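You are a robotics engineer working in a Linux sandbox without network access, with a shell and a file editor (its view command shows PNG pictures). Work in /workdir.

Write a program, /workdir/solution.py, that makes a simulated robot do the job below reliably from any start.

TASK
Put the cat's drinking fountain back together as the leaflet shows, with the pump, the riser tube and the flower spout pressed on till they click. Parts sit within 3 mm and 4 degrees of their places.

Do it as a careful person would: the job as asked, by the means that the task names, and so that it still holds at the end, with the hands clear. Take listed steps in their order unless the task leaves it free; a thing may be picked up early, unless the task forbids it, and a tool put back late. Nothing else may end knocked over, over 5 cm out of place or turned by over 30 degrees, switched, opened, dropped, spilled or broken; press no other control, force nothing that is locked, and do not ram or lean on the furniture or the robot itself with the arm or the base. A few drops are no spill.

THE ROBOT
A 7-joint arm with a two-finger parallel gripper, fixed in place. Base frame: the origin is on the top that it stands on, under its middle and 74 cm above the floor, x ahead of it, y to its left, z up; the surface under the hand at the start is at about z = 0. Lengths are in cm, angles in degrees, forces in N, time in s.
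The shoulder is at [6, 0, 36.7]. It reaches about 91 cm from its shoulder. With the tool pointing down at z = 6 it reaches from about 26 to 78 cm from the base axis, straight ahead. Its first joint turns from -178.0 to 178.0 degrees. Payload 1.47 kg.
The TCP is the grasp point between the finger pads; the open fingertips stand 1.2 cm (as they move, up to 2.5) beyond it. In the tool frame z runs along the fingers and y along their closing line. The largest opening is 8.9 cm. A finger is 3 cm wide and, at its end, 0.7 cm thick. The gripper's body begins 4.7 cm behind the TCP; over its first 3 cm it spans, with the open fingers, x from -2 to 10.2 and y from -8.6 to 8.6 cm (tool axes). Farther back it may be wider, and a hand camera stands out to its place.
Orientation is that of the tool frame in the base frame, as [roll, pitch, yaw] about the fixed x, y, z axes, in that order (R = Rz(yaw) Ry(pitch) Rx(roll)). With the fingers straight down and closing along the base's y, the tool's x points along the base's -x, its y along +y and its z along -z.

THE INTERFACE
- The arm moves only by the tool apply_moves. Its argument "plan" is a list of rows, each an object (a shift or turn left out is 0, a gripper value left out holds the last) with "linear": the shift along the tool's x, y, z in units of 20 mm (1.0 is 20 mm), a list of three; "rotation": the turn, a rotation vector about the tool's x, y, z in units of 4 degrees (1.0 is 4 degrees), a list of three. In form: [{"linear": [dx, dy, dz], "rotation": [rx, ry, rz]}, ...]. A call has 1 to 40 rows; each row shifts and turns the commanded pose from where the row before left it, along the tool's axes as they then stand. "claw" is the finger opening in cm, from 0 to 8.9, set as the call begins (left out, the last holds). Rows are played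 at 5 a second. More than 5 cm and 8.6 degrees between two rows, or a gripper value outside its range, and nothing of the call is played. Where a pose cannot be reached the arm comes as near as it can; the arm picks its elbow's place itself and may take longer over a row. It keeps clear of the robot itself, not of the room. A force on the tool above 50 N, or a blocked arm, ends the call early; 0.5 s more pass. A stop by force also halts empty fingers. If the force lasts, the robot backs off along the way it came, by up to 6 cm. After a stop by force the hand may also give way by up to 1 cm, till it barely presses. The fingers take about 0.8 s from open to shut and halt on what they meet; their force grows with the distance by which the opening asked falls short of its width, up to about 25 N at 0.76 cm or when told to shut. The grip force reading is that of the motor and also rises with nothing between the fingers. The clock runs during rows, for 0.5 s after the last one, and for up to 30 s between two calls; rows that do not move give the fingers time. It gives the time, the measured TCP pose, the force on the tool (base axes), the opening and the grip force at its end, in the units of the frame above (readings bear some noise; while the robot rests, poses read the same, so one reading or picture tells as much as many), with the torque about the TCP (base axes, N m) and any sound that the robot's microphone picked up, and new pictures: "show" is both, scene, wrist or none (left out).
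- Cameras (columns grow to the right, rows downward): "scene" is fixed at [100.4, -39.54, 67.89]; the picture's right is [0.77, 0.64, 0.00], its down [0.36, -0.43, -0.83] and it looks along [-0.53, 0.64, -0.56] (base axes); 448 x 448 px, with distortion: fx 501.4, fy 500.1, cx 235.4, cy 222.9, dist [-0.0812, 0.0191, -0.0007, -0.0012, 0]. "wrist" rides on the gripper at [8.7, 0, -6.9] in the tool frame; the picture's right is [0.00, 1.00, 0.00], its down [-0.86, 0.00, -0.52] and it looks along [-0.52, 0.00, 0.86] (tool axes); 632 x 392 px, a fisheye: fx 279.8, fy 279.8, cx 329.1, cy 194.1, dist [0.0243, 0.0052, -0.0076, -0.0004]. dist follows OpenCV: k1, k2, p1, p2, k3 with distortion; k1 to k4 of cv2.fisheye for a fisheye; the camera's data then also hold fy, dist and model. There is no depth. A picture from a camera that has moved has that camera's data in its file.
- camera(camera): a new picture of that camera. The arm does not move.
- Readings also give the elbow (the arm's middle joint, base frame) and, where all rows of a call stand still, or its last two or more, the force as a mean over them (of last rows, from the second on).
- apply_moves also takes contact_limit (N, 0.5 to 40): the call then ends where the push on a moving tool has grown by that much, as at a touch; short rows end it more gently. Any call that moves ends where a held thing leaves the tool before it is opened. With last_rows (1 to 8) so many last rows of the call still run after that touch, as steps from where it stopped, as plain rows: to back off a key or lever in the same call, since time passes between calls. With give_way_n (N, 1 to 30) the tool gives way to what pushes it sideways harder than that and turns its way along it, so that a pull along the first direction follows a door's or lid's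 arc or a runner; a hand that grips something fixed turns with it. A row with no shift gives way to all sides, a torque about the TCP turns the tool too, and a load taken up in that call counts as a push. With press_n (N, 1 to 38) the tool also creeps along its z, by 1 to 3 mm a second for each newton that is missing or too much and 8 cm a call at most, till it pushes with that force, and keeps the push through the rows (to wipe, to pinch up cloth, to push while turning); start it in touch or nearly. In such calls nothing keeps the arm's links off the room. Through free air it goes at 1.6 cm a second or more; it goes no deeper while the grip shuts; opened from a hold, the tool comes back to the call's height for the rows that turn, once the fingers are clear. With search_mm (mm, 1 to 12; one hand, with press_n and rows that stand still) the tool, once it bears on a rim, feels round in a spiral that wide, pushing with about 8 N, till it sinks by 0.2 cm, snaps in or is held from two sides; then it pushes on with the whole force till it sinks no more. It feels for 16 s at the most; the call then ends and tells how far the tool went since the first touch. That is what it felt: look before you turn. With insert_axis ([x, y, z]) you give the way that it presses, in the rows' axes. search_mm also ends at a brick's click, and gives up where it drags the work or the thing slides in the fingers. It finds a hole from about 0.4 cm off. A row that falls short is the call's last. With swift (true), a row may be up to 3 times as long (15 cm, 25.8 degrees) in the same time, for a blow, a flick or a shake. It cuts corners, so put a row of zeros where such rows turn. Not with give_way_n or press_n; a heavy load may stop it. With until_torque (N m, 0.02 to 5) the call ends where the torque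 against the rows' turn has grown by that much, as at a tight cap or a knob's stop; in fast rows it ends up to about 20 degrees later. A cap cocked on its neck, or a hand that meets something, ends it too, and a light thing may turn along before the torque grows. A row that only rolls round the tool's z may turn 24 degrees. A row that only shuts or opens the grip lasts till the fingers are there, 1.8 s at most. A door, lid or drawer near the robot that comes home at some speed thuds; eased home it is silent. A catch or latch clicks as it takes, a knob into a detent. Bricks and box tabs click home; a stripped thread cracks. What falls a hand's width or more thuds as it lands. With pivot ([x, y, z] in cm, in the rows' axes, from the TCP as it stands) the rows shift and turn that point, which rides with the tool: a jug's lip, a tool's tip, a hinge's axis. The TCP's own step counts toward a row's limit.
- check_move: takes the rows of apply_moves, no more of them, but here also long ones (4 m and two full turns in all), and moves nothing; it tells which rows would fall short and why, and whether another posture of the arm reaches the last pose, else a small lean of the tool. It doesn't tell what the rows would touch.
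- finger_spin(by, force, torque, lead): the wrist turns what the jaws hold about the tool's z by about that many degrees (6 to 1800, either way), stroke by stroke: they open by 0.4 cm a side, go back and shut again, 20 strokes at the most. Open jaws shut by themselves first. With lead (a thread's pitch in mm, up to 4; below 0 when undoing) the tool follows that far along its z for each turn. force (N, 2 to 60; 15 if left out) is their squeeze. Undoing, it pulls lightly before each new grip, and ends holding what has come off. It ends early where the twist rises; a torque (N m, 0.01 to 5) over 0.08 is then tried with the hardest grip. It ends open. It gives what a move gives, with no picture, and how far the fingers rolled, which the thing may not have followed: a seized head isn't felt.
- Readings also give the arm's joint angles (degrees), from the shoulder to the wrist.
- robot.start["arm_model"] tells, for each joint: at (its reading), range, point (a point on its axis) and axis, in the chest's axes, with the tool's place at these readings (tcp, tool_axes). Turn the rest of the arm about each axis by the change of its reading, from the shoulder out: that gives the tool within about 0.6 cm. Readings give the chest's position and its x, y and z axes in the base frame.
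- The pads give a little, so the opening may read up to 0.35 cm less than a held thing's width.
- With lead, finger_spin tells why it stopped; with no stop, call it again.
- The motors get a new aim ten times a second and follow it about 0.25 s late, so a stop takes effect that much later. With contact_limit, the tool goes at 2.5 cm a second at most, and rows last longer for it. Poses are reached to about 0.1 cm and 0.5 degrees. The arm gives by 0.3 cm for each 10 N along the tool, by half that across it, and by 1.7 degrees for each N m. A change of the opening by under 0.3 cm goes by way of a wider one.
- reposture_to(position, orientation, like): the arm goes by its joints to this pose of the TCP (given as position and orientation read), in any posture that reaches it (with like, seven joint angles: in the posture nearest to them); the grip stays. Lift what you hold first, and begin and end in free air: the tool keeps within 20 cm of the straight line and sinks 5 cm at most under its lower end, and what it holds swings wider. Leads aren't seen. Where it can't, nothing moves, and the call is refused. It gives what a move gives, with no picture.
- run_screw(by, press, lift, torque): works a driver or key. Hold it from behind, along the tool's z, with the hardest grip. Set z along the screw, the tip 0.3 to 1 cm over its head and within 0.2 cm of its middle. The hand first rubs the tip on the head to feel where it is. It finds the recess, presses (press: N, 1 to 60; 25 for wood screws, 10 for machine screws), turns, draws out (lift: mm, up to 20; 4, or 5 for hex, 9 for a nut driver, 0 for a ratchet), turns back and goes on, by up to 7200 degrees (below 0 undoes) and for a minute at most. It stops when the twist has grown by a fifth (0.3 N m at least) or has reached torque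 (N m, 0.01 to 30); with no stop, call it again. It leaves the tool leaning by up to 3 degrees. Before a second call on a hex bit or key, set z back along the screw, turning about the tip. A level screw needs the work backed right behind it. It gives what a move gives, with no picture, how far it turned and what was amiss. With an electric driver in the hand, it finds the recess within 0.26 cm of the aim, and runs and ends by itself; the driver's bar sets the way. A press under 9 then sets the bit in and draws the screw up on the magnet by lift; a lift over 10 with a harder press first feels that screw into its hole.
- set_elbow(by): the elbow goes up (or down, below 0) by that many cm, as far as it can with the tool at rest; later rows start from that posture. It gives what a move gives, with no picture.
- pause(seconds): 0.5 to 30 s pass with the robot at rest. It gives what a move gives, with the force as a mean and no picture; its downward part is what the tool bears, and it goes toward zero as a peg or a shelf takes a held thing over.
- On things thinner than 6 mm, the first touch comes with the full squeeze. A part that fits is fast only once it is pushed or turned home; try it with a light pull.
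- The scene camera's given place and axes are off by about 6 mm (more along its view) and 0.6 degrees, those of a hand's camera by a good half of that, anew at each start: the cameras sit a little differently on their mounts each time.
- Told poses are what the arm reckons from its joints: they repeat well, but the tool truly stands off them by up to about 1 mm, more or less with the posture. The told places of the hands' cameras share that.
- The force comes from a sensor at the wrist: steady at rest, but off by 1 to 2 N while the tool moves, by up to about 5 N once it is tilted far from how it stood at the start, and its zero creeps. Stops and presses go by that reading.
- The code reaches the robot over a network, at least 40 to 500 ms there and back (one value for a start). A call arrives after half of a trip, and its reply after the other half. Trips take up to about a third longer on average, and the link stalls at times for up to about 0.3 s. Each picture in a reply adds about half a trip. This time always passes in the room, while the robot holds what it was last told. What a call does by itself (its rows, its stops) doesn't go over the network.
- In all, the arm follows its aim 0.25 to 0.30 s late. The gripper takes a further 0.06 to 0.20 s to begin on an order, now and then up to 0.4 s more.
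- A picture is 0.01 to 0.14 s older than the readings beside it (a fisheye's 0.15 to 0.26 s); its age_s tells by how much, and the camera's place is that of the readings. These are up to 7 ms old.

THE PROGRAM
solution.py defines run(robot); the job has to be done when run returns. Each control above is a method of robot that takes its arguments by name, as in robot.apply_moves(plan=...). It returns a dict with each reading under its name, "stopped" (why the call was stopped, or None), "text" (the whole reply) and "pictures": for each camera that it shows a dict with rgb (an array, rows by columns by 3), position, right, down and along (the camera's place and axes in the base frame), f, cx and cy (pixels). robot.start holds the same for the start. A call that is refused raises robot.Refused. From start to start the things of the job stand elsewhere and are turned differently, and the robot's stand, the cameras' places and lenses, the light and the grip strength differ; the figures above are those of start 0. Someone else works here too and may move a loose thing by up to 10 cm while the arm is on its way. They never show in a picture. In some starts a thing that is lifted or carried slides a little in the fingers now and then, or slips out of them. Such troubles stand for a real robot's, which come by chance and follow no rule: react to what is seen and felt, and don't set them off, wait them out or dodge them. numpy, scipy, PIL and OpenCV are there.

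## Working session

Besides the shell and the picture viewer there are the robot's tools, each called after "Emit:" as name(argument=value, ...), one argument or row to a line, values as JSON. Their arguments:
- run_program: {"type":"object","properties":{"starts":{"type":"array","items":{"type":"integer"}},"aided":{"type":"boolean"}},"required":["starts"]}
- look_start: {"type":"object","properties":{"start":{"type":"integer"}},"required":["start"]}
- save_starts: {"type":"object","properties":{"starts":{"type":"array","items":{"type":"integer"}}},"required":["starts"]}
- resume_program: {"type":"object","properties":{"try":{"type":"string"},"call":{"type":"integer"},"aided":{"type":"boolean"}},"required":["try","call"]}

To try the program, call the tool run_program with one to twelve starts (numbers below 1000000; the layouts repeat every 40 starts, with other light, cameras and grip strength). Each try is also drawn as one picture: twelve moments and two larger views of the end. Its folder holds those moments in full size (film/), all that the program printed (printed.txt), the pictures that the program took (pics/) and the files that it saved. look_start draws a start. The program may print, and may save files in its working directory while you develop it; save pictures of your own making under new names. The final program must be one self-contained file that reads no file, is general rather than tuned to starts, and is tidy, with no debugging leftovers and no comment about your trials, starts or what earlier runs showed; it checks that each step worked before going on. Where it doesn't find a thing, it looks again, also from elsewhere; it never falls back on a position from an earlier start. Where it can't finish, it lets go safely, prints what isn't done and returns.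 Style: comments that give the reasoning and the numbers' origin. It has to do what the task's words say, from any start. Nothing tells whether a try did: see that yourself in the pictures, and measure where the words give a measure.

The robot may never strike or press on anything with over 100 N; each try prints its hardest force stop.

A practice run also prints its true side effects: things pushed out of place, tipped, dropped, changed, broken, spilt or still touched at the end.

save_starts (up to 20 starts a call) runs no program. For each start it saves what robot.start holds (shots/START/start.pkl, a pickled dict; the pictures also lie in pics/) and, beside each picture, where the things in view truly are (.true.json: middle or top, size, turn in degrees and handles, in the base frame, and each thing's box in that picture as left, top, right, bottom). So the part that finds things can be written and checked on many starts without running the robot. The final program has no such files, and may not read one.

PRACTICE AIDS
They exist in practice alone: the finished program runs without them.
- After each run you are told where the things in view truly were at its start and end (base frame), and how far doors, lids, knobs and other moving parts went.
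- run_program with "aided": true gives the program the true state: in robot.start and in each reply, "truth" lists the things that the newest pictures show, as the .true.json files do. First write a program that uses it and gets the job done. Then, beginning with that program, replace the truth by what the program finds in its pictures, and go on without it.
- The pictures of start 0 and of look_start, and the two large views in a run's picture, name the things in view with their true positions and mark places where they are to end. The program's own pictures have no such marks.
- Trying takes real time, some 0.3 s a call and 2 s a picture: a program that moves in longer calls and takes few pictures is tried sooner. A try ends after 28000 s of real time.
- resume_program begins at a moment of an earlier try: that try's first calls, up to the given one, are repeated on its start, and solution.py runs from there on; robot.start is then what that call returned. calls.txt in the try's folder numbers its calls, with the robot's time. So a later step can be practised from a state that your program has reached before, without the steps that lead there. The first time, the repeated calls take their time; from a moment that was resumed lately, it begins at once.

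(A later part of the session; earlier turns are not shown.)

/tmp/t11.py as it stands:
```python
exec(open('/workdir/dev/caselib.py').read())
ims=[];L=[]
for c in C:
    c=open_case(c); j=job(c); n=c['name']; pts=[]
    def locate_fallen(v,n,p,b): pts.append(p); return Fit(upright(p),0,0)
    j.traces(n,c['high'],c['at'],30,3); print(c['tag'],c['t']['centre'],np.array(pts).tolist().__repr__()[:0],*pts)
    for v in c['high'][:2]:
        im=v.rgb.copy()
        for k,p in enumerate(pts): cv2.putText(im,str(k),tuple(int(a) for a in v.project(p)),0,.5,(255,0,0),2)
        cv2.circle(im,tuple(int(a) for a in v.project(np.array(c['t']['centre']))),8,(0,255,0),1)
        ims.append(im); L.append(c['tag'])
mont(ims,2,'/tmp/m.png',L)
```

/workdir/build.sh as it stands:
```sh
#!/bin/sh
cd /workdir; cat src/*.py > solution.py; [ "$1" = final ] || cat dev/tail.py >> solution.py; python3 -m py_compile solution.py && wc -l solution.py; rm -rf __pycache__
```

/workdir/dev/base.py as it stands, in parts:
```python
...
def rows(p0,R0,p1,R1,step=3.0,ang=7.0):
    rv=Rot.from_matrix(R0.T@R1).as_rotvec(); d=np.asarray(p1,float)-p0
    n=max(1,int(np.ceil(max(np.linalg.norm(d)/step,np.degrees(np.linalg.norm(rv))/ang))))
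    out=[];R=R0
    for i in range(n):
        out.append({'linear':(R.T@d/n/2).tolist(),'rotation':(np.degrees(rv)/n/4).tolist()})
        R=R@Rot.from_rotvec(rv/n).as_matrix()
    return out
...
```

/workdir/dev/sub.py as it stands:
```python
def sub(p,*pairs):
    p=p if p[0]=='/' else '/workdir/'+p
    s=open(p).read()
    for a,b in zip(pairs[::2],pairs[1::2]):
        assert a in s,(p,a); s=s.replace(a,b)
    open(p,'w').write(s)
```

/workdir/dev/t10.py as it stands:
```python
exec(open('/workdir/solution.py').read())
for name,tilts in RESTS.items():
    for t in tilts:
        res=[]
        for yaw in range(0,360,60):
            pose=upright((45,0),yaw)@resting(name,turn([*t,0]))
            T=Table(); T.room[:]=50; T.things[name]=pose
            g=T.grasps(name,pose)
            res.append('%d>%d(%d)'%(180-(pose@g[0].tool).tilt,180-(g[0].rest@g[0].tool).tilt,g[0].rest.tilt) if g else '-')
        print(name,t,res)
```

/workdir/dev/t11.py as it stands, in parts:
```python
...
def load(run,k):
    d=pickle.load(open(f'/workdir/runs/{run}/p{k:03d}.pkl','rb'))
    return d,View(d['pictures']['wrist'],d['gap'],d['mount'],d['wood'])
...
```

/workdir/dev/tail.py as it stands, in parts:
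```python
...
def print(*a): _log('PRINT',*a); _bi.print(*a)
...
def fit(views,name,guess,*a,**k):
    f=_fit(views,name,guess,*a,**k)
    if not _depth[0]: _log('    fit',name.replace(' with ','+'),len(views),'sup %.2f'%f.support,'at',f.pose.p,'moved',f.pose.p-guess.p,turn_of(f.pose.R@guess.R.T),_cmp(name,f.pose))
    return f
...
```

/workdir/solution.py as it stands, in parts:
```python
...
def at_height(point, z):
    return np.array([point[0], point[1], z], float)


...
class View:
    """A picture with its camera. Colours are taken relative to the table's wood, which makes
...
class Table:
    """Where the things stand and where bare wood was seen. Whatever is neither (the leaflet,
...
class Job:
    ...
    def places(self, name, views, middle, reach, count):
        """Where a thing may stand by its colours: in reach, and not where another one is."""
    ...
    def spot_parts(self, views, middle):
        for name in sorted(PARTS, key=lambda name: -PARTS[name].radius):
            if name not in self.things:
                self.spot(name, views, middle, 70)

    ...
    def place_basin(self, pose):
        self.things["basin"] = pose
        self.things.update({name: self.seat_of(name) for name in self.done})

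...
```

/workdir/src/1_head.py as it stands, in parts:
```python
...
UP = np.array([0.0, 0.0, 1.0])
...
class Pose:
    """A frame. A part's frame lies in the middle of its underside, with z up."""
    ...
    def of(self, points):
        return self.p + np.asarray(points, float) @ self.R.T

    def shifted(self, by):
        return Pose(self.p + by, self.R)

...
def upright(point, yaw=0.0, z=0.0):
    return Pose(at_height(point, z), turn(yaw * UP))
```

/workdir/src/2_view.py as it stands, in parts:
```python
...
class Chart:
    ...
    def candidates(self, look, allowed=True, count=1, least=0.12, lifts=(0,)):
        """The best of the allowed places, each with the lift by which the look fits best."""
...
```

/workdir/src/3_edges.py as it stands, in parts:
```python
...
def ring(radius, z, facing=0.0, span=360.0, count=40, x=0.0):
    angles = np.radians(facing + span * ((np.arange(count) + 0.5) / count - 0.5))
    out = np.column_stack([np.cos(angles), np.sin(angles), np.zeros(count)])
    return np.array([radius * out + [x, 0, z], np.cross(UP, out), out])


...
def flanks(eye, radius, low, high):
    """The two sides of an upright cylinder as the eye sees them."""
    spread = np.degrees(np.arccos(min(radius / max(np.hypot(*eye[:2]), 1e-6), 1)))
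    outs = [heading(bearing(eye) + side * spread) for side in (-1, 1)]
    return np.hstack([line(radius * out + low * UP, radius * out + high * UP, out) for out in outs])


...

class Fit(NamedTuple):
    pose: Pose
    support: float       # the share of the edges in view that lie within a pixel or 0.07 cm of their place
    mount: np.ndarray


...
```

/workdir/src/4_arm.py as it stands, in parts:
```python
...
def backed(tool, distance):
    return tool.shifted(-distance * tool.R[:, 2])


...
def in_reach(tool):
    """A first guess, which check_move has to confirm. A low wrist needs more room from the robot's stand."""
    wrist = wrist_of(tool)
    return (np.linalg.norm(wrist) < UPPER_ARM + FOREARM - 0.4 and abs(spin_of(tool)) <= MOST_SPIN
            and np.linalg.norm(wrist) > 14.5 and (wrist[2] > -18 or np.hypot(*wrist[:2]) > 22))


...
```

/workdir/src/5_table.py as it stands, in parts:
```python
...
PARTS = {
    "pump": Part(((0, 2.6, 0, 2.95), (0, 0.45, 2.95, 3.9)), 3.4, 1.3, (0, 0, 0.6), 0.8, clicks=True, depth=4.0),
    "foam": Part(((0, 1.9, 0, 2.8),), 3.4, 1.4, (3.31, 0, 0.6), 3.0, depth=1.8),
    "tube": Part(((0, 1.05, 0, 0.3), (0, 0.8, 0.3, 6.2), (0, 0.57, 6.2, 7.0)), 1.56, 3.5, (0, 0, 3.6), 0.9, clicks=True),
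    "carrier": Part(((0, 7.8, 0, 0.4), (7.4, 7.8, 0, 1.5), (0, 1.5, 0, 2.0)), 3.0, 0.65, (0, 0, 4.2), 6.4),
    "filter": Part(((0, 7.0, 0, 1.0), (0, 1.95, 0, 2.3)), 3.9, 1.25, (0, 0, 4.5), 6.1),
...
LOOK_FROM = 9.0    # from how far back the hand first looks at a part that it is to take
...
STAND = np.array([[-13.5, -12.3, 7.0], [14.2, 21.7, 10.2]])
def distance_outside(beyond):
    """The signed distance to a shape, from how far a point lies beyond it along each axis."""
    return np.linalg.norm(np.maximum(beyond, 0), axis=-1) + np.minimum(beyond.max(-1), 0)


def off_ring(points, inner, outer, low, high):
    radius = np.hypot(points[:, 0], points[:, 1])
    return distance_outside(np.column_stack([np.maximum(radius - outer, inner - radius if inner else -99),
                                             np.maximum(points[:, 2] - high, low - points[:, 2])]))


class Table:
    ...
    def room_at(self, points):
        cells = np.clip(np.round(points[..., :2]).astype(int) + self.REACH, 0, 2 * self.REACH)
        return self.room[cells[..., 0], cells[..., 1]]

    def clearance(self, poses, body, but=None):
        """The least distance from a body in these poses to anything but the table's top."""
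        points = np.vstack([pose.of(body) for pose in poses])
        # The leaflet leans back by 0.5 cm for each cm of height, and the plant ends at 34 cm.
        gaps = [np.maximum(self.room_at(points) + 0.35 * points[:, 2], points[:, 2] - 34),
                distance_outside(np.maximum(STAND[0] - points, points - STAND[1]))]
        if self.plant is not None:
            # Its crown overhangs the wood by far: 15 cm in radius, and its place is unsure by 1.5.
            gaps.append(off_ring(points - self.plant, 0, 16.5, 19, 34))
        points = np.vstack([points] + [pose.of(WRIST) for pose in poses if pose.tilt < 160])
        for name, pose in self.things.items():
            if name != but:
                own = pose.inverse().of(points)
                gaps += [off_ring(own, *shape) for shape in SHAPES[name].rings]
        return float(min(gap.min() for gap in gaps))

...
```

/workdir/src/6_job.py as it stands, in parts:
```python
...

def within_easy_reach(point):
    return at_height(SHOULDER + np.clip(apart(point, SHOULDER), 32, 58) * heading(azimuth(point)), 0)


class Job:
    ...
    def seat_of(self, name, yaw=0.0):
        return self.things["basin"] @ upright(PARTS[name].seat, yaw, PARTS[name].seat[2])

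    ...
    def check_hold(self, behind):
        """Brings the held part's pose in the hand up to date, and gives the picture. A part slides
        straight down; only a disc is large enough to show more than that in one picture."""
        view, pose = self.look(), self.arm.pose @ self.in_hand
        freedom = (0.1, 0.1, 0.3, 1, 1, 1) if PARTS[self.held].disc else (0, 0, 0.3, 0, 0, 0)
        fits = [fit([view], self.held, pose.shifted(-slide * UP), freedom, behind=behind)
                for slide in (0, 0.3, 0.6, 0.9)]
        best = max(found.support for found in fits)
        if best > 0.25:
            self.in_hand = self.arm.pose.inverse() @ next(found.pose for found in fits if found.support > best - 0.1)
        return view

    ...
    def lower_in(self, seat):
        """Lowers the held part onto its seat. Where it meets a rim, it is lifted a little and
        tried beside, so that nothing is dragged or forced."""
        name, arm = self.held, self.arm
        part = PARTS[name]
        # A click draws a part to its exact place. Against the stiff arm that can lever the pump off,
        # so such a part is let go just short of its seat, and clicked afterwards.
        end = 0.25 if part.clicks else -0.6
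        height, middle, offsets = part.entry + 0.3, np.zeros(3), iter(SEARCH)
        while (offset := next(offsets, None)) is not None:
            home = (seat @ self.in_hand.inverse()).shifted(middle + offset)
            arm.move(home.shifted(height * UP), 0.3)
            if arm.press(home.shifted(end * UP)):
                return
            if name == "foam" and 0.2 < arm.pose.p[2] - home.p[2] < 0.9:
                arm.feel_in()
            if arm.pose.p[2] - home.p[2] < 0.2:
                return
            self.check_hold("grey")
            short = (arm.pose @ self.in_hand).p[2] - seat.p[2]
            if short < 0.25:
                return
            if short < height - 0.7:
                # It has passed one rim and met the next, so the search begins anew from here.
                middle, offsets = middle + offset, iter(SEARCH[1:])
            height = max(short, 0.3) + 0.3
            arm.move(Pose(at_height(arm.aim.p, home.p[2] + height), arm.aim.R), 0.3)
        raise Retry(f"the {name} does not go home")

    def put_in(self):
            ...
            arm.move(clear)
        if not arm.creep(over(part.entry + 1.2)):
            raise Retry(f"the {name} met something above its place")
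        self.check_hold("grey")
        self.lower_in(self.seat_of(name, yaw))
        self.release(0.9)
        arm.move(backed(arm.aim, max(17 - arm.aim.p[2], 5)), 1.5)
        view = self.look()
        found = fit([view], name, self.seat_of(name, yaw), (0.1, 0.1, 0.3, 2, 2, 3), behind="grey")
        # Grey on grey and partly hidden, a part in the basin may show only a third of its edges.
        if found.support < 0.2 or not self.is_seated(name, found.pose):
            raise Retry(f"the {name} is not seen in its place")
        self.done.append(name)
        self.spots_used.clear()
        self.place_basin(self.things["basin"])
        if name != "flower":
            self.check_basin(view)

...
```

```bash
cd /workdir; python3 - <<'E'
import sys; sys.path.insert(0,'dev')
from sub import sub
sub('src/6_job.py',
'''def within_easy_reach(point):''','''def twists(name):
    """How a part may have turned between the pads: a disc that slides also turns, by up to 8 degrees."""
    return [upright((0, 0), angle) for angle in ((0, -4, 4, -8, 8) if PARTS[name].disc else (0,))]


def within_easy_reach(point):''',
'''        freedom = (0.1, 0.1, 0.3, 1, 1, 1) if PARTS[self.held].disc else (0, 0, 0.3, 0, 0, 0)
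        fits = [fit([view], self.held, pose.shifted(-slide * UP), freedom, behind=behind)
                for slide in (0, 0.3, 0.6, 0.9)]
''','''        freedom = (0.1, 0.1, 0.3, 1, 1, 3) if PARTS[self.held].disc else (0, 0, 0.3, 0, 0, 0)
        fits = [fit([view], self.held, pose.shifted(-slide * UP) @ twist, freedom, behind=behind)
                for slide in (0, 0.3, 0.6, 0.9) for twist in twists(self.held)]
''',
'''            if short < 0.25:
                return
''','''            # This low on the tube a disc is centred, and trying beside would only lever the pump off.
            if short < (0.9 if part.disc else 0.25):
                return
''',
'''        found = fit([view], name, self.seat_of(name, yaw), (0.1, 0.1, 0.3, 2, 2, 3), behind="grey")
''','''        found = max((fit([view], name, self.seat_of(name, yaw) @ twist, (0.1, 0.1, 0.3, 2, 2, 3), behind="grey")
                     for twist in twists(name)), key=lambda found: found.support)
''')
E
./build.sh; python3 - <<'E'
import glob,re
for f in sorted(glob.glob('/workdir/runs/*/log.txt')):
    L=open(f).read().split('\n'); name=None; basin=None; step=None;t0=0
    for i,l in enumerate(L):
        if l.startswith('> take'): name=l.split()[2]
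        if l.startswith('> '): step=l.split()[1]
        m=re.search(r'fit basin\S* .*? at \[\s*([-\d.]+)\s+([-\d.]+)',l)
        if m: basin=tuple(map(float,m.groups()))
        m=re.search(r"'claw': 0.0\} t ([\d.]+) \[(.*?)\]",l)
        if m: t0=float(m.group(1)); p0=list(map(float,m.group(2).split(',')))
        if 'PRINT the part slipped' in l:
            k=i
            while not re.search(r' t [\d.]+ \[',L[k]): k-=1
            m=re.search(r' t ([\d.]+) \[(.*?)\]',L[k]); p=list(map(float,m.group(2).split(',')))
            ex=next((x for x in L[i:] if 'examined' in x),'')
            print(f.split('/')[-2],name,step,'dt %.1f'%(float(m.group(1))-t0),'moved %.0f'%sum((a-b)**2 for a,b in zip(p,p0))**.5,'z %.0f'%p[2],'from basin %.0f'%((p[0]-basin[0])**2+(p[1]-basin[1])**2)**.5, ex.split()[-1] if ex else '', 'STOPPED' if any('Stopped' in x for x in L) else '')
E
ls runs | wc -l
```

```text
1643 solution.py
015_start0 filter choose_grasp dt 2.2 moved 3 z 7 from basin 29  
015_start3 pump put_in dt 5.3 moved 15 z 14 from basin 8  
017_start25 pump put_in dt 4.2 moved 11 z 13 from basin 19  
017_start25 filter put_in dt 3.7 moved 11 z 15 from basin 41  
026_start6 pump choose_grasp dt 1.6 moved 3 z 6 from basin 13 0.0/0 
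038_start34 filter put_in dt 7.1 moved 35 z 17 from basin 18 14.2/14 
038_start39 foam put_in dt 3.8 moved 6 z 10 from basin 50 0.0/0 STOPPED
039_start3 filter choose_grasp dt 2.4 moved 3 z 7 from basin 18 0.0/0 
039_start35 carrier put_in dt 7.2 moved 29 z 16 from basin 2 33.1/34 
039_start39 pump choose_grasp dt 2.5 moved 3 z 6 from basin 29 0.0/0 STOPPED
039_start39 carrier choose_grasp dt 2.0 moved 3 z 7 from basin 35 0.0/0 STOPPED
140
```

```bash
cd /workdir; awk 'length>120{print FILENAME": "FNR": "$0}' src/*.py; python3 -m pyflakes --version 2>/dev/null; cat dev/inject.py 2>/dev/null; cat dev/mk.sh
```

```text
src/3_edges.py: 75:             outline = np.hstack([outline, flanks(eye, 0.57, 6.3, 7.0), ring(0.5, 7.0, far if eye[2] > 7 else near, 150, 6)])
src/3_edges.py: 159:                 rows.append(np.hstack([slope @ about.R, np.radians(np.cross(points - about.of(state[:3]), slope)) @ about.R,
src/5_table.py: 35:     "tube": Part(((0, 1.05, 0, 0.3), (0, 0.8, 0.3, 6.2), (0, 0.57, 6.2, 7.0)), 1.56, 3.5, (0, 0, 3.6), 0.9, clicks=True),
src/5_table.py: 295:             if abs(tool.R[2, 1]) > 0.45 or tool.tilt < 115 or not (in_reach(tool) and in_reach(backed(tool, LOOK_FROM))):
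src/5_table.py: 320:         room = np.minimum(self.room_at(spots) - 2, distance_outside(np.maximum(STAND[0] - spots, spots - STAND[1])[:, :2]))
src/6_job.py: 173:                 yield from chart.candidates(look, allowed, 3 if other == "basin" else 1, lifts=np.arange(1.3, top + 2.5, 1.2))
# appended after the tail: drops parts on their way, as a slip would
_go=Job.go; _dropped=set(); _rng=[None]
def _g(s,poses):
    import inspect
    if _rng[0] is None: _rng[0]=np.random.default_rng(int(abs(s.arm.pose.p.sum())*100)+_SEED)
    if s.held and poses and s.held not in _dropped and inspect.stack()[2].function=='put_in':
        _dropped.add(s.held); rng=_rng[0]
        if rng.random()<_P.get(s.held,0):
            k=max(1,int(len(poses)*rng.uniform(*_FRAC))); arm=s.arm; arm.follow(poses[:k]); rest=poses[k:k+3] or [arm.aim]
            hg=arm.held_gap; arm.held_gap=0; arm.follow(rest,claw=min(arm.gap+1.2,8.9)); arm.grip(0,holds=False)
            _log('DROP',s.held,arm.pose.p); raise Retry('injected slip of the '+s.held)
    return _go(s,poses)
Job.go=_g
#!/bin/sh
# mk.sh SEED 'dict of chances' 'frac range'
cd /workdir; ./build.sh; echo "_SEED=$1; _P=$2; _FRAC=${3:-(0.1,0.8)}" >> solution.py; cat dev/inject.py >> solution.py
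```

```bash
cd /workdir; python3 - <<'E'
import sys; sys.path.insert(0,'dev')
from sub import sub
sub('src/3_edges.py',
'''            outline = np.hstack([outline, flanks(eye, 0.57, 6.3, 7.0), ring(0.5, 7.0, far if eye[2] > 7 else near, 150, 6)])
''','''            tip = ring(0.5, 7.0, far if eye[2] > 7 else near, 150, 6)
            outline = np.hstack([outline, flanks(eye, 0.57, 6.3, 7.0), tip])
''',
'''                rows.append(np.hstack([slope @ about.R, np.radians(np.cross(points - about.of(state[:3]), slope)) @ about.R,
                                       -slope @ view.camera.R,
                                       -np.radians(np.cross(points - view.camera.p, slope)) @ view.camera.R]))
''','''                rows.append(np.hstack([leverage(Pose(about.of(state[:3]), about.R), points, slope),
                                       -leverage(view.camera, points, slope)]))
''',
'''class Fit(NamedTuple):''','''def leverage(frame, points, slopes):
    """By how many pixels edges move for each cm along a frame's axes and each degree about them."""
    return np.hstack([slopes @ frame.R, np.radians(np.cross(points - frame.p, slopes)) @ frame.R])


class Fit(NamedTuple):''')
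sub('src/5_table.py',
'''(0, 0.57, 6.2, 7.0)), 1.56, 3.5, (0, 0, 3.6), 0.9, clicks=True),''','''(0, 0.57, 6.2, 7)), 1.56, 3.5, (0, 0, 3.6), 0.9, clicks=True),''',
'''            if abs(tool.R[2, 1]) > 0.45 or tool.tilt < 115 or not (in_reach(tool) and in_reach(backed(tool, LOOK_FROM))):
''','''            if abs(tool.R[2, 1]) > 0.45 or tool.tilt < 115 or not all(map(in_reach, (tool, backed(tool, LOOK_FROM)))):
''',
'''        room = np.minimum(self.room_at(spots) - 2, distance_outside(np.maximum(STAND[0] - spots, spots - STAND[1])[:, :2]))
''','''        room = np.minimum(self.room_at(spots) - 2, off_box(spots[:, :2], *STAND[:, :2]))
''',
'''                distance_outside(np.maximum(STAND[0] - points, points - STAND[1]))]''','''                off_box(points, *STAND)]''',
'''        gaps = [np.maximum(self.room_at(points) + 0.35 * points[:, 2], points[:, 2] - 34),
                off_box(points, *STAND)]''','''        gaps = [np.maximum(self.room_at(points) + 0.35 * points[:, 2], points[:, 2] - 34), off_box(points, *STAND)]''',
'''def off_ring(points,''','''def off_box(points, low, high):
    return distance_outside(np.maximum(low - points, points - high))


def off_ring(points,''')
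sub('src/6_job.py',
'''                yield from chart.candidates(look, allowed, 3 if other == "basin" else 1, lifts=np.arange(1.3, top + 2.5, 1.2))
''','''                lifts = np.arange(1.3, top + 2.5, 1.2)
                yield from chart.candidates(look, allowed, 3 if other == "basin" else 1, lifts=lifts)
''')
E
awk 'length>120{print FILENAME": "FNR": "$0}' src/*.py; ./build.sh; OMP_NUM_THREADS=1 python3 dev/t11.py '042_start61'; python3 dev/t10.py | tail -2; ./build.sh final
```

```text
1652 solution.py
042_start61 36 carrier 0.23 0.0 z 11.8 -> 0.94 [0.04 0.01 0.26] [ 0.1   0.01 10.68]
042_start61 59 carrier 0.49 0.27 z 2.5 -> 0.96 [-0.03  0.    0.25] [-0.04  0.24 -5.19]
flower (0, 158) ['18>60(79)', '18>60(79)', '18>60(79)', '28>60(79)', '18>60(79)', '18>60(79)']
flower (0, 180) ['60>34(86)', '60>33(86)', '60>33(86)', '60>33(86)', '60>34(85)', '60>34(85)']
1572 solution.py
```

Emit:
run_program(
  starts=[68,69,70,71,72,73,74,75,76,77],
)

```text
start 68: the program ran to its end; ended at 370 s after 249 calls; force stops 0; side effects: none; picture: runs/043_start68/film.png
truly, at the start (base frame, cm): fountain basin middle [41.9, 32.2, 3.6], turned -1.0 degrees; foam block middle [16.0, 37.7, 1.4], turned 16.0 degrees; filter carrier middle [39.8, 58.7, 1.0], turned -79.0 degrees; carbon filter middle [23.3, 0.8, 1.2], turned -97.0 degrees; steel drinking lid middle [42.4, 12.0, 1.4], turned 1.0 degrees; cordless pump middle [24.7, 25.0, 2.0], turned 3.0 degrees; riser tube middle [30.0, 38.1, 3.5], turned -159.0 degrees; flower spout middle [20.8, 45.1, 1.4], turned -9.0 degrees; leaflet middle [65.3, 26.9, 13.3], turned -90.0 degrees
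truly, at the end (base frame, cm): fountain basin middle [41.9, 32.2, 3.6], turned -1.0 degrees; steel drinking lid middle [41.9, 32.3, 8.1], turned 107.0 degrees; flower spout middle [41.9, 32.2, 11.2], turned -48.0 degrees; leaflet middle [65.3, 26.9, 13.3], turned -90.0 degrees

start 69: the program ran to its end; ended at 397 s after 249 calls; force stops 0; side effects: none; picture: runs/043_start69/film.png
truly, at the start (base frame, cm): fountain basin middle [42.6, -7.8, 3.6], turned 8.0 degrees; foam block middle [18.7, -11.7, 1.4], turned 83.0 degrees; filter carrier middle [70.0, -10.9, 1.0], turned 155.0 degrees; carbon filter middle [0.1, -19.1, 1.2], turned -179.0 degrees; steel drinking lid middle [21.8, -24.3, 1.4], turned -176.0 degrees; cordless pump middle [35.2, -27.6, 2.0], turned 144.0 degrees; riser tube middle [46.3, -34.4, 3.5], turned -176.0 degrees; flower spout middle [44.3, -25.2, 1.4], turned -168.0 degrees
truly, at the end (base frame, cm): fountain basin middle [42.6, -7.8, 3.6], turned 8.0 degrees; steel drinking lid middle [42.7, -7.8, 8.1], turned -127.0 degrees; flower spout middle [42.6, -7.8, 11.2], turned -128.0 degrees; leaflet middle [45.1, -49.4, 13.3], turned -175.0 degrees

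start 70: the program ran to its end; ended at 407 s after 228 calls; force stops 0; side effects: none; picture: runs/043_start70/film.png
truly, at the start (base frame, cm): fountain basin middle [51.1, 26.0, 3.6], turned -4.0 degrees; foam block middle [72.5, 17.6, 1.4], turned 129.0 degrees; filter carrier middle [24.7, 23.3, 1.0], turned 2.0 degrees; carbon filter middle [88.7, 9.0, 1.2], turned -24.0 degrees; steel drinking lid middle [70.5, 30.5, 1.4], turned 0.0 degrees; cordless pump middle [37.6, 20.0, 2.0], turned 36.0 degrees; riser tube middle [43.9, -1.3, 3.5], turned -142.0 degrees; flower spout middle [56.1, 9.6, 1.4], turned -165.0 degrees
truly, at the end (base frame, cm): fountain basin middle [51.1, 26.0, 3.6], turned -4.0 degrees; steel drinking lid middle [51.2, 26.0, 8.1], turned -4.0 degrees; flower spout middle [51.1, 26.0, 11.2], turned -104.0 degrees; leaflet middle [46.0, 55.6, 13.3], turned 1.0 degrees

start 71: the program ran to its end; ended at 467 s after 280 calls; force stops 0; side effects: none; picture: runs/043_start71/film.png
truly, at the start (base frame, cm): fountain basin middle [41.6, -33.8, 3.6], turned 176.0 degrees; foam block middle [54.8, -35.2, 1.4], turned -98.0 degrees; filter carrier middle [74.7, -30.3, 1.0], turned -171.0 degrees; carbon filter middle [-1.1, -30.9, 1.2], turned 167.0 degrees; steel drinking lid middle [20.2, -38.0, 1.4], turned -175.0 degrees; cordless pump middle [32.8, -20.4, 2.0], turned -52.0 degrees; riser tube middle [29.9, -12.7, 3.5], turned -101.0 degrees; flower spout middle [48.6, -12.8, 1.4], turned -93.0 degrees
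truly, at the end (base frame, cm): fountain basin middle [41.6, -33.8, 3.6], turned 176.0 degrees; steel drinking lid middle [41.7, -33.9, 8.1], turned 161.0 degrees; flower spout middle [41.6, -33.8, 11.2], turned -141.0 degrees; leaflet middle [38.6, -63.0, 13.3], turned 173.0 degrees
the pump was moved

start 72: the program ran to its end; ended at 442 s after 233 calls; force stops 0; side effects: none; picture: runs/043_start72/film.png
truly, at the start (base frame, cm): fountain basin middle [42.5, -9.1, 3.6], turned -160.0 degrees; foam block middle [25.6, -14.9, 1.4], turned 32.0 degrees; filter carrier middle [66.5, -35.5, 1.0], turned 147.0 degrees; carbon filter middle [6.5, -19.9, 1.2], turned 173.0 degrees; steel drinking lid middle [26.9, -34.8, 1.4], turned 178.0 degrees; cordless pump middle [67.3, -16.7, 2.0], turned -106.0 degrees; riser tube middle [51.1, -40.5, 3.5], turned -6.0 degrees; flower spout middle [49.9, -33.9, 1.4], turned -170.0 degrees; leaflet middle [49.5, -57.5, 13.3], turned 180.0 degrees
truly, at the end (base frame, cm): fountain basin middle [42.5, -9.1, 3.6], turned -160.0 degrees; foam block middle [39.3, -10.2, 2.0], turned -160.0 degrees; filter carrier middle [66.5, -35.5, 1.0], turned 147.0 degrees; carbon filter middle [6.5, -19.9, 1.2], turned 173.0 degrees; steel drinking lid middle [26.9, -34.8, 1.4], turned 178.0 degrees; cordless pump middle [42.5, -9.1, 2.6], turned -160.0 degrees; riser tube middle [42.5, -9.1, 7.1], turned -113.0 degrees; flower spout middle [49.9, -33.9, 1.4], turned -170.0 degrees
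Stopped: the carrier was not found. Not in place: carrier, filter, lid, flower.

start 73: the program ran to its end; ended at 414 s after 266 calls; force stops 0; side effects: none; picture: runs/043_start73/film.png
truly, at the start (base frame, cm): fountain basin middle [31.8, 23.5, 3.6], turned 36.0 degrees; foam block middle [53.2, 10.2, 1.4], turned -91.0 degrees; filter carrier middle [65.0, 40.1, 1.0], turned -161.0 degrees; carbon filter middle [14.5, -15.8, 1.2], turned -110.0 degrees; steel drinking lid middle [37.5, -5.0, 1.4], turned -144.0 degrees; cordless pump middle [51.6, 21.5, 2.0], turned 51.0 degrees; riser tube middle [54.1, 31.9, 3.5], turned 12.0 degrees; flower spout middle [45.0, 10.1, 1.4], turned 140.0 degrees; leaflet middle [67.1, -9.3, 13.3], turned -133.0 degrees
truly, at the end (base frame, cm): fountain basin middle [31.8, 23.5, 3.6], turned 36.0 degrees; steel drinking lid middle [31.9, 23.6, 8.1], turned -114.0 degrees; flower spout middle [31.8, 23.5, 11.2], turned 171.0 degrees

start 74: the program ran to its end; ended at 413 s after 252 calls; force stops 0; side effects: none; picture: runs/043_start74/film.png
truly, at the start (base frame, cm): fountain basin middle [51.4, -26.9, 3.6], turned -3.0 degrees; foam block middle [54.4, -14.2, 1.4], turned -43.0 degrees; filter carrier middle [77.7, -31.8, 1.0], turned 151.0 degrees; carbon filter middle [4.1, -33.9, 1.2], turned -147.0 degrees; steel drinking lid middle [25.3, -36.0, 1.4], turned 180.0 degrees; cordless pump middle [37.9, -17.3, 2.0], turned -36.0 degrees; riser tube middle [64.0, -11.5, 3.5], turned -172.0 degrees; flower spout middle [51.7, -41.6, 1.4], turned 92.0 degrees
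truly, at the end (base frame, cm): fountain basin middle [51.4, -26.9, 3.6], turned -3.0 degrees; steel drinking lid middle [51.4, -26.9, 8.1], turned -138.0 degrees; flower spout middle [51.4, -26.9, 11.2], turned 75.0 degrees; leaflet middle [49.9, -59.8, 13.3], turned -177.0 degrees
the filter was moved

start 75: the program ran to its end; ended at 466 s after 305 calls; force stops 0; side effects: none; picture: runs/043_start75/film.png
truly, at the start (base frame, cm): fountain basin middle [39.1, -41.4, 3.6], turned 0.0 degrees; foam block middle [20.3, -51.4, 1.4], turned 112.0 degrees; filter carrier middle [36.1, -5.7, 1.0], turned -107.0 degrees; carbon filter middle [21.1, -65.0, 1.2], turned -83.0 degrees; steel drinking lid middle [40.5, -60.5, 1.4], turned -90.0 degrees; cordless pump middle [18.3, -23.4, 2.0], turned 112.0 degrees; riser tube middle [26.3, -40.0, 3.5], turned -68.0 degrees; flower spout middle [46.2, -24.2, 1.4], turned 102.0 degrees
truly, at the end (base frame, cm): fountain basin middle [39.1, -41.4, 3.6], turned 0.0 degrees; steel drinking lid middle [39.2, -41.5, 8.1], turned -75.0 degrees; flower spout middle [39.1, -41.4, 11.2], turned -135.0 degrees; leaflet middle [64.8, -44.0, 13.3], turned -86.0 degrees
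the foam was moved
the tube was moved

start 76: the program ran to its end; ended at 490 s after 271 calls; force stops 0; side effects: none; picture: runs/043_start76/film.png
truly, at the start (base frame, cm): fountain basin middle [43.9, 27.6, 3.6], turned -5.0 degrees; foam block middle [30.7, 35.1, 1.4], turned -3.0 degrees; filter carrier middle [15.7, 32.7, 1.0], turned 20.0 degrees; carbon filter middle [75.4, 13.6, 1.2], turned -25.0 degrees; steel drinking lid middle [64.2, 34.4, 1.4], turned 0.0 degrees; cordless pump middle [30.1, 28.0, 2.0], turned 91.0 degrees; riser tube middle [34.2, 11.1, 3.5], turned -3.0 degrees; flower spout middle [34.5, 42.1, 1.4], turned 46.0 degrees; fern middle [1.0, 51.0, 17.0], turned 130.0 degrees
truly, at the end (base frame, cm): fountain basin middle [43.9, 27.6, 3.6], turned -5.0 degrees; steel drinking lid middle [43.9, 27.6, 8.1], turned 10.0 degrees; flower spout middle [43.9, 27.6, 11.2], turned 88.0 degrees; leaflet middle [39.4, 58.5, 13.3], turned -1.0 degrees
the carrier was moved

start 77: the program ran to its end; ended at 424 s after 274 calls; force stops 0; side effects: none; picture: runs/043_start77/film.png
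truly, at the start (base frame, cm): fountain basin middle [37.4, 21.1, 3.6], turned 152.0 degrees; foam block middle [56.7, 16.6, 1.4], turned 169.0 degrees; filter carrier middle [10.5, 39.6, 1.0], turned 25.0 degrees; carbon filter middle [78.9, 40.6, 1.2], turned -11.0 degrees; steel drinking lid middle [60.5, 40.5, 1.4], turned 0.0 degrees; cordless pump middle [44.2, 45.1, 2.0], turned -44.0 degrees; riser tube middle [27.2, 41.6, 3.5], turned 176.0 degrees; flower spout middle [14.4, 23.3, 1.4], turned 127.0 degrees
truly, at the end (base frame, cm): fountain basin middle [37.4, 21.1, 3.6], turned 152.0 degrees; steel drinking lid middle [37.5, 21.1, 8.1], turned 2.0 degrees; flower spout middle [37.4, 21.1, 11.2], turned 104.0 degrees
the pump was moved
```

```bash
cd /workdir; cp solution.py /tmp/final_043.py; ls runs/043_start72/pics | grep png | tr '\n' ' ' | cut -c1-900; python3 - <<'E'
import cv2,glob,numpy as np
F=sorted(glob.glob('/workdir/runs/043_start72/pics/*wrist.png'))
ims=[cv2.imread(f) for f in F[1:5]]
cv2.imwrite('/tmp/m.png',np.vstack([np.hstack(ims[:2]),np.hstack(ims[2:])]))
E
cat runs/043_start72/pics/$(ls runs/043_start72/pics | grep json | sed -n 5p)
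```

```text
000_scene.png 000_wrist.png 001_scene.png 008_wrist.png 011_wrist.png 015_wrist.png 018_wrist.png 023_wrist.png 028_wrist.png 032_wrist.png 038_wrist.png 045_wrist.png 047_wrist.png 050_wrist.png 053_wrist.png 057_wrist.png 059_wrist.png 063_wrist.png 068_wrist.png 072_wrist.png 077_wrist.png 085_wrist.png 099_wrist.png 101_wrist.png 104_wrist.png 107_wrist.png 111_wrist.png 113_wrist.png 119_wrist.png 125_wrist.png 127_wrist.png 129_wrist.png 133_wrist.png 137_wrist.png 139_wrist.png 145_wrist.png 158_wrist.png 161_wrist.png 165_wrist.png 169_wrist.png 175_wrist.png 178_wrist.png 182_wrist.png 185_wrist.png 191_wrist.png 194_wrist.png 198_wrist.png 201_wrist.png 207_wrist.png 210_wrist.png 214_wrist.png 217_wrist.png 223_wrist.png 226_wrist.png 229_wrist.png 232_wrist.png 239_wrist.png 244_wrist.png 248_wrist.png 251_wrist.png 257_wrist.png 261_wrist.png 265_wrist.png 269_wrist.png 
{"position": [45.84, -16.92, 43.96], "right": [-0.8637, -0.5041, -0.0014], "down": [-0.4329, 0.7404, 0.5143], "along": [-0.2581, 0.4448, -0.8576], "f": 279.8, "cx": 329.1, "cy": 194.1, "fy": 279.8, "dist": [0.0243, 0.0052, -0.0076, -0.0004], "model": "fisheye", "age_s": 0.22}
```

View /tmp/m.png

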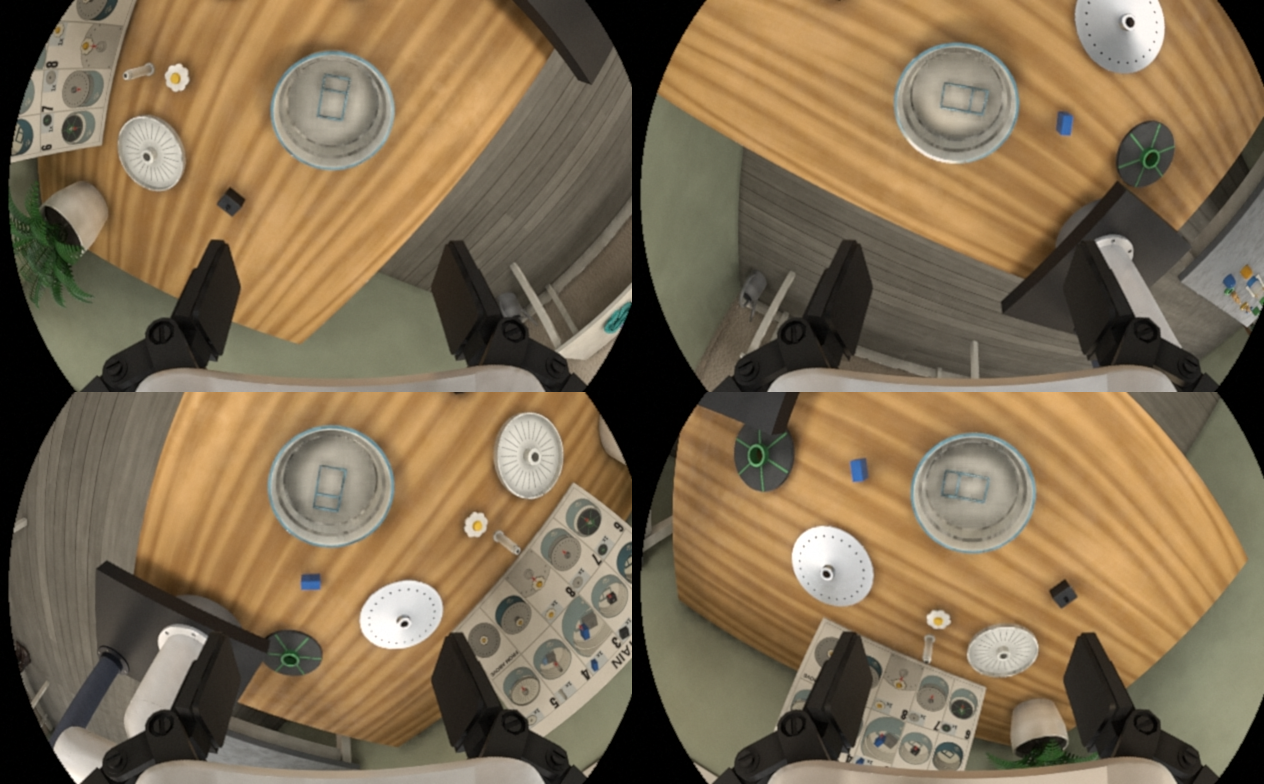

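```bash
cd /workdir; cat > dev/t12.py <<'E'
import sys,json,glob
exec(open('/workdir/solution.py').read().split('# ======== DEV TAIL')[0])
np.set_printoptions(precision=2,suppress=True,linewidth=200)
def pic(f):
    d=json.load(open(f[:-3]+'json')); d['rgb']=cv2.imread(f)[...,::-1].copy(); return d
run=sys.argv[1]; F=sorted(glob.glob(f'/workdir/runs/{run}/pics/*wrist.png'))
first=View(pic(F[1]),8.9); high=[View(pic(f),8.9,wood=first.wood) for f in F[1:5]]; low=[View(pic(f),8.9,wood=first.wood) for f in F[5:9]]
j=Job.__new__(Job); j.table=Table(); j.things=j.table.things; j.done=[]
mid=at_height(np.mean([v.camera.p for v in high],0),0)
p=j.places('basin',high,mid,50,3)[0]; centred=(3,3,0,0,0,0)
found=fit(high,'basin',upright(p),centred,(20,14,10,7,5,5),mount_freedom=.4)
found=fit(high+low,'basin',found.pose,centred,(10,7,5,5),mount_freedom=.4)
found=fit(high+low,'basin',locate(low,'basin',found.pose.p).pose,windows=(3,2,2,2),mount_freedom=.4)
j.place_basin(found.pose)
_l=locate
def locate(v,n,p):
    f=_l(v,n,p); print(n,p,f.pose.p,'%.2f'%f.support); return f
j.spot_parts(high,mid)
E
OMP_NUM_THREADS=1 python3 dev/t12.py 043_start72
```

```text
lid [ 26.86 -34.25   0.  ] [ 26.75 -34.33   0.  ] 0.71
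carrier [ 66.66 -35.65   0.  ] [ 66.19 -35.04   0.  ] 0.49
carrier [-25.77 -65.49   0.  ] [-24.38 -64.25   0.  ] 0.09
carrier [-25.62 -61.58   0.  ] [-24.34 -61.62   0.  ] 0.09
carrier [-14.46 -78.36   0.  ] [-12.71 -75.65   0.  ] 0.08
carrier [-10.73 -78.55   0.  ] [ -9.75 -75.53   0.  ] 0.09
carrier [-23.84 -72.57   0.  ] [-22.29 -71.03   0.  ] 0.06
carrier [ 34.09 -53.75   0.  ] [ 34.75 -53.34   0.  ] 0.17
carrier [ 64.55 -33.05   0.  ] [ 66.19 -35.04   0.  ] 0.49
filter [  6.81 -19.21   0.  ] [  6.28 -19.32   0.  ] 0.61
pump [ 67.54 -16.61   0.  ] [ 67.3  -16.51   0.  ] 0.79
flower [ 49.59 -33.32   0.  ] [ 49.76 -33.59   0.  ] 0.67
foam [ 25.66 -14.65   0.  ] [ 25.52 -14.6    0.  ] 0.72
tube [ 50.86 -40.05   0.  ] [ 50.78 -39.89   0.  ] 0.70
```

```bash
cd /workdir; cat >> dev/t12.py <<'E'
print('basin',found.support,found.pose.p,found.mount)
if len(sys.argv)>2:
  for v in high+low:
    f=fit([v],'basin',found.pose); print(v.told.p,'%.2f'%f.support,f.pose.p-found.pose.p)
  for n,p in(('carrier',(66.5,-35.5)),('lid',(26.9,-34.8)),('filter',(6.5,-19.9))):
    for v in high:
        f=_l([v],n,at_height(p,0)); print(n,'%.2f'%f.support,f.pose.p[:2]-p)
E
OMP_NUM_THREADS=1 python3 dev/t12.py 043_start72 1 | tail -21; for s in 68 69 70 71 73 74; do OMP_NUM_THREADS=1 python3 dev/t12.py 043_start$s | awk '{printf "%s %s ", substr($1,1,3), ($1=="basin"? $0 : $NF)} END{print ""}'; done; grep -h "mount" runs/042*/log.txt | sed 's/.*missing/missing/'
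```

```text
basin 0.743296205997467 [42.41 -9.02  0.  ] [-0.34  0.06 -0.12 -0.41 -0.12  0.38]
[ 33.96 -13.78  43.99] 0.89 [0.13 0.35 0.  ]
[ 45.84 -16.92  43.96] 0.86 [-0.05  0.23  0.  ]
[48.92 -5.13 43.96] 0.95 [0.01 0.03 0.  ]
[37.1  -1.98 43.99] 0.96 [0.2 0.2 0. ]
[37.94 -1.42 21.99] 1.00 [ 0.01 -0.02  0.  ]
[49.88 -4.17 21.98] 1.00 [-0.02  0.    0.  ]
[ 46.95 -16.26  21.92] 0.97 [ 0.   -0.01  0.  ]
[ 35.01 -13.37  21.89] 0.99 [-0.01  0.01  0.  ]
carrier 0.87 [-0.32  0.48]
carrier 0.00 [0. 0.]
carrier 0.89 [-0.23 -0.08]
carrier 0.69 [-0.02  0.1 ]
lid 0.00 [0. 0.]
lid 1.00 [-0.31  0.5 ]
lid 0.86 [-0.1   0.38]
lid 0.90 [0.08 0.7 ]
filter 0.00 [0. 0.]
filter 1.00 [-0.28  0.58]
filter 0.91 [-0.01  0.48]
filter 0.86 [0.38 0.74]
lid 0.99 car 0.92 fil 0.99 pum 0.45 pum 0.91 flo 0.96 foa 0.97 tub 0.86 bas basin 0.9992069602012634 [41.99 32.18  0.  ] [ 0.1  -0.18  0.18  0.26 -0.66  0.46] 
lid 0.93 car 0.74 fil 0.77 pum 0.94 flo 0.87 foa 1.00 tub 0.98 bas basin 0.963437020778656 [42.54 -7.82  0.  ] [ 0.11  0.   -0.07  0.64 -0.09 -0.01] 
lid 0.99 car 0.84 fil 0.96 pum 0.89 flo 0.92 foa 1.00 tub 1.00 bas basin 0.9968351721763611 [51.12 25.9   0.  ] [-0.3   0.35  0.1   0.19  0.1   0.11] 
lid 1.00 car 0.89 fil 0.95 pum 0.43 pum 0.86 flo 0.92 foa 0.85 tub 0.28 tub 0.28 tub 0.32 tub 0.19 tub 0.29 tub 0.21 tub 0.16 tub 0.22 bas basin 0.9944620132446289 [ 41.63 -33.77   0.  ] [-0.08 -0.05 -0.15 -0.01  0.15 -0.04] 
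lid 0.98 car 0.83 fil 0.88 pum 0.98 flo 1.00 foa 1.00 tub 0.98 bas basin 0.9984177350997925 [31.87 23.47  0.  ] [ 0.09  0.33  0.04 -0.17 -0.18  0.27] 
lid 0.99 car 0.87 fil 0.95 pum 0.90 flo 0.96 foa 0.93 tub 0.95 bas basin 0.9896448850631714 [ 51.37 -26.87   0.  ] [-0.09  0.18 -0.25 -0.32  0.31 -0.14] 
missing [] mount [ 0.02  0.61 -0.29  0.55  0.34 -0.45]
missing [] mount [ 0.28  0.31  0.74 -0.13 -0.44  0.78]
missing [] mount [ 0.3   0.28 -0.27 -0.19  0.03  0.04]
missing [] mount [-0.    0.15  0.55 -0.16  0.12  0.33]
missing [] mount [-0.26  0.12 -0.17  0.05  0.    0.34]
missing [] mount [-0.1   0.21 -0.25 -0.06 -0.24  0.15]
missing [] mount [-0.07 -0.18  0.04 -0.29  0.63 -0.39]
missing [] mount [-0.26  0.28  0.4  -0.3   0.28 -0.5 ]
missing [] mount [-0.47  0.31  0.1   0.15  0.37 -0.05]
missing ['pump'] mount [ 0.03  0.26 -0.1  -0.14  0.21  0.23]
missing [] mount [-0.21  0.18 -0.37 -0.5  -0.    0.46]
missing [] mount [-0.13  0.32 -0.63 -0.21 -0.01  0.06]
```

```bash
cd /workdir; ./build.sh
```

```text
1652 solution.py
```

Emit:
run_program(
  starts=[72],
  aided=true,
)

```text
start 72: the program ran to its end; ended at 435 s after 231 calls; force stops 0; side effects: none; picture: runs/044_start72/film.png
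truly, at the start (base frame, cm): fountain basin middle [42.5, -9.1, 3.6], turned -160.0 degrees; foam block middle [25.6, -14.9, 1.4], turned 32.0 degrees; filter carrier middle [66.5, -35.5, 1.0], turned 147.0 degrees; carbon filter middle [6.5, -19.9, 1.2], turned 173.0 degrees; steel drinking lid middle [26.9, -34.8, 1.4], turned 178.0 degrees; cordless pump middle [67.3, -16.7, 2.0], turned -106.0 degrees; riser tube middle [51.1, -40.5, 3.5], turned -6.0 degrees; flower spout middle [49.9, -33.9, 1.4], turned -170.0 degrees; leaflet middle [49.5, -57.5, 13.3], turned 180.0 degrees
truly, at the end (base frame, cm): fountain basin middle [42.5, -9.1, 3.6], turned -160.0 degrees; foam block middle [39.4, -10.2, 2.0], turned -159.0 degrees; filter carrier middle [66.5, -35.5, 1.0], turned 147.0 degrees; carbon filter middle [6.5, -19.9, 1.2], turned 173.0 degrees; steel drinking lid middle [26.9, -34.8, 1.4], turned 178.0 degrees; cordless pump middle [42.5, -9.1, 2.6], turned -160.0 degrees; riser tube middle [42.5, -9.1, 7.1], turned -110.0 degrees; flower spout middle [49.9, -33.9, 1.4], turned -170.0 degrees
Stopped: the carrier was not found. Not in place: carrier, filter, lid, flower.
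```

```bash
cd /workdir; ./lg 044 72 "> find_basin" 60 | grep -v "^ #" | grep -v "sup 0.[01]" | cut -c1-150| head -30; ./lg 044 72 "> find_part" 150 | grep -v "^ #" | grep -v "sup 0.[012]" | cut -c1-170 | head -40
```

```text
> find_basin
> unwind
 fit basin 4 sup 0.96 at [42.49 -8.82 0.] moved [-0.07 0.01 0.] [0. 0. 0.] err [-0.01 0.28 0.] yaw 160.0 tilt 0.0/0 p5
 fit basin 8 sup 0.78 at [42.42 -9. 0.] moved [-0.08 -0.17 0.] [0. 0. 0.] err [-0.08 0.1 0.] yaw 160.0 tilt 0.0/0 p9
 locate basin sup 0.99 at [42.41 -9.02 0.] from [42.42 -9. 0.] err [-0.09 0.08 0.] yaw -0.4 tilt 0.0/0
 fit basin 8 sup 0.74 at [42.41 -9.01 0.] moved [0. 0.01 0.] [0. 0. -0.11] err [-0.09 0.09 0.] yaw -0.5 tilt 0.0/0
> spot lid
 locate lid sup 0.73 at [26.75 -34.32 0.] from [26.83 -34.17 0.] err [-0.15 0.48 -0.05] yaw -0.0 tilt 0.0/0
> spot carrier
 locate carrier sup 0.51 at [66.18 -35.05 0.] from [66.5 -35.7 0.] err [-0.32 0.45 -0.] yaw -1.1 tilt 0.0/0
 locate carrier sup 0.51 at [66.18 -35.05 0.] from [64.6 -33.1 0.] err [-0.32 0.45 -0.] yaw -1.1 tilt 0.0/0
> spot filter
 locate filter sup 0.62 at [6.29 -19.33 0.] from [6.85 -19.14 0.] err [-0.21 0.57 -0.05] yaw -0.3 tilt 0.0/0
> spot pump
 locate pump sup 0.80 at [67.3 -16.52 0.] from [67.54 -16.55 0.] err [-0. 0.18 -0.05] yaw -1.2 tilt 0.0/0
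> spot flower
 locate flower sup 0.69 at [49.75 -33.57 0.] from [49.5 -33.3 0.] err [-0.15 0.33 -0.05] yaw -3.3 tilt 0.0/0
> spot foam
 locate foam sup 0.72 at [25.52 -14.59 0.] from [25.58 -14.54 0.] err [-0.08 0.31 0.] yaw -1.3 tilt 0.0/0
> spot tube
 locate tube sup 0.73 at [50.78 -39.9 0.] from [50.9 -40.1 0.] err [-0.32 0.6 -0.] yaw 0.0 tilt 0.0/0
 plant [86.5 -50.5 0.] None missing ['carrier'] mount [-0.35 0.07 -0.12 -0.4 -0.12 0.38]
> take pump
> choose_grasp pump
 grasp spin 88 lean 0 roll 0.00 r 63.5 rest 0 3.4 0.4 True
 fit pump 1 sup 0.98 at [67.28 -16.65 0.] moved [-0.02 -0.14 0.] [0. 0. -0.35] err [-0.02 0.05 -0.05] yaw -1.6 tilt 0.0/0 p10
 fit pump 1 sup 1.00 at [67.26 -16.66 0.] moved [-0.02 -0.01 0.] [0. 0. -0.03] err [-0.04 0.04 -0.05] yaw -1.6 tilt 0.0/0 p11
 fit pump 1 sup 1.00 at [67.21 -16.64 0.] moved [-0.05 0.03 0.] [0. 0. 0.25] err [-0.09 0.06 -0.05] yaw -1.4 tilt 0.0/0 p12
 hold pump [0.81, 0.27, 0.41, 0.27] moved [0. -0. 0.01] [0. -0. -0.] err [0.02 0.03 -0.05] yaw -0.3 tilt 0.2/0 p13
> put_in
> find_part carrier
> spot carrier p34
 locate carrier sup 0.50 at [66.3 -35.09 0.] from [66.65 -35.78 0.] err [-0.2 0.41 -0.] yaw -1.2 tilt 0.0/0
> best_fits carrier
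 traces 4 | 0.16 err [-24.2 25.22 -0.] yaw 7.3 tilt 0.0/0 | 0.14 err [-47.37 5.98 0.] yaw 0.9 tilt 0.0/0 | 0.13 err [-6.05 -0.34 -0.] yaw 6.3 tilt 0.0/0 | 0.13 err [-1.52
> unwind
> spot carrier p38
 locate carrier sup 0.53 at [66.23 -35.1 0.] from [66.6 -35.79 0.] err [-0.27 0.4 -0.] yaw -1.2 tilt 0.0/0
> best_fits carrier
 traces 4 | 0.14 err [-6.07 -0.3 0.] yaw 5.4 tilt 0.0/0 | 0.14 err [-24.15 25.24 -0.] yaw -5.9 tilt 0.0/0 | 0.13 err [-47.46 5.9 -0.] yaw 1.8 tilt 0.0/0 | 0.11 err [-24.0
> unwind
> spot carrier p42
 locate carrier sup 0.47 at [66.03 -34.85 0.] from [66.4 -35.8 0.] err [-0.47 0.65 -0.] yaw -1.1 tilt 0.0/0
 locate carrier sup 0.47 at [66.03 -34.85 0.] from [65.88 -32.56 0.] err [-0.47 0.65 0.] yaw -1.1 tilt 0.0/0
> best_fits carrier
 traces 4 | 0.19 err [-36.86 6.06 3.75] yaw 5.2 tilt 7.9/0 | 0.15 err [-26.71 23.28 -0.] yaw 0.7 tilt 0.0/0 | 0.14 err [-27.11 27.09 0.] yaw 0.6 tilt 0.0/0 | 0.13 err [-2
> unwind
> spot carrier p46
 locate carrier sup 0.38 at [65.36 -34.38 0.] from [65.77 -34.88 0.] err [-1.14 1.12 -0.] yaw 0.0 tilt 0.0/0
 locate carrier sup 0.38 at [65.35 -34.38 0.] from [65.37 -31.56 0.] err [-1.15 1.12 -0.] yaw -0.1 tilt 0.0/0
 locate carrier sup 0.38 at [65.36 -34.38 0.] from [62.67 -36.72 0.] err [-1.14 1.12 -0.] yaw 0.1 tilt 0.0/0
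 locate carrier sup 0.38 at [65.36 -34.38 0.] from [69.27 -35.38 0.] err [-1.14 1.12 -0.] yaw 0.1 tilt 0.0/0
> best_fits carrier
 traces 4 | 0.21 err [-28.93 37.15 7.77] yaw 6.7 tilt 38.4/0 | 0.19 err [-25.61 37.18 7.8] yaw -1.1 tilt 23.1/0 | 0.10 err [-21.74 36.43 -0.] yaw 4.5 tilt 0.0/0 | 0.06 er
> unwind
> spot carrier p50
 locate carrier sup 0.47 at [66.48 -35.39 0.] from [67.22 -35.62 0.] err [-0.02 0.11 -0.] yaw -1.1 tilt 0.0/0
 locate carrier sup 0.47 at [66.48 -35.39 0.] from [64. -35.47 0.] err [-0.02 0.11 -0.] yaw -1.1 tilt 0.0/0
> best_fits carrier
 traces 4 | 0.30 err [-58.53 15.12 1.48] yaw -2.7 tilt 4.9/0 | 0.22 err [-4.61 1.17 3.98] yaw -5.8 tilt 11.6/0 | 0.19 err [-23.37 32.91 0.] yaw -1.9 tilt 0.0/0 | 0.19 err
> examine carrier
> best_fits carrier p53
 traces 3 | 0.11 err [-58.42 15.29 -0.] yaw -7.1 tilt 0.0/0 | 0.08 err [-61.69 21.95 0.] yaw -0.8 tilt 0.0/0 | 0.06 err [-46.76 3.29 -0.] yaw 5.8 tilt 0.0/0 | 0.05 err [-
 examined False 
> unwind
> spot carrier p57
> best_fits carrier
 traces 4
> unwind
> spot carrier p61
```

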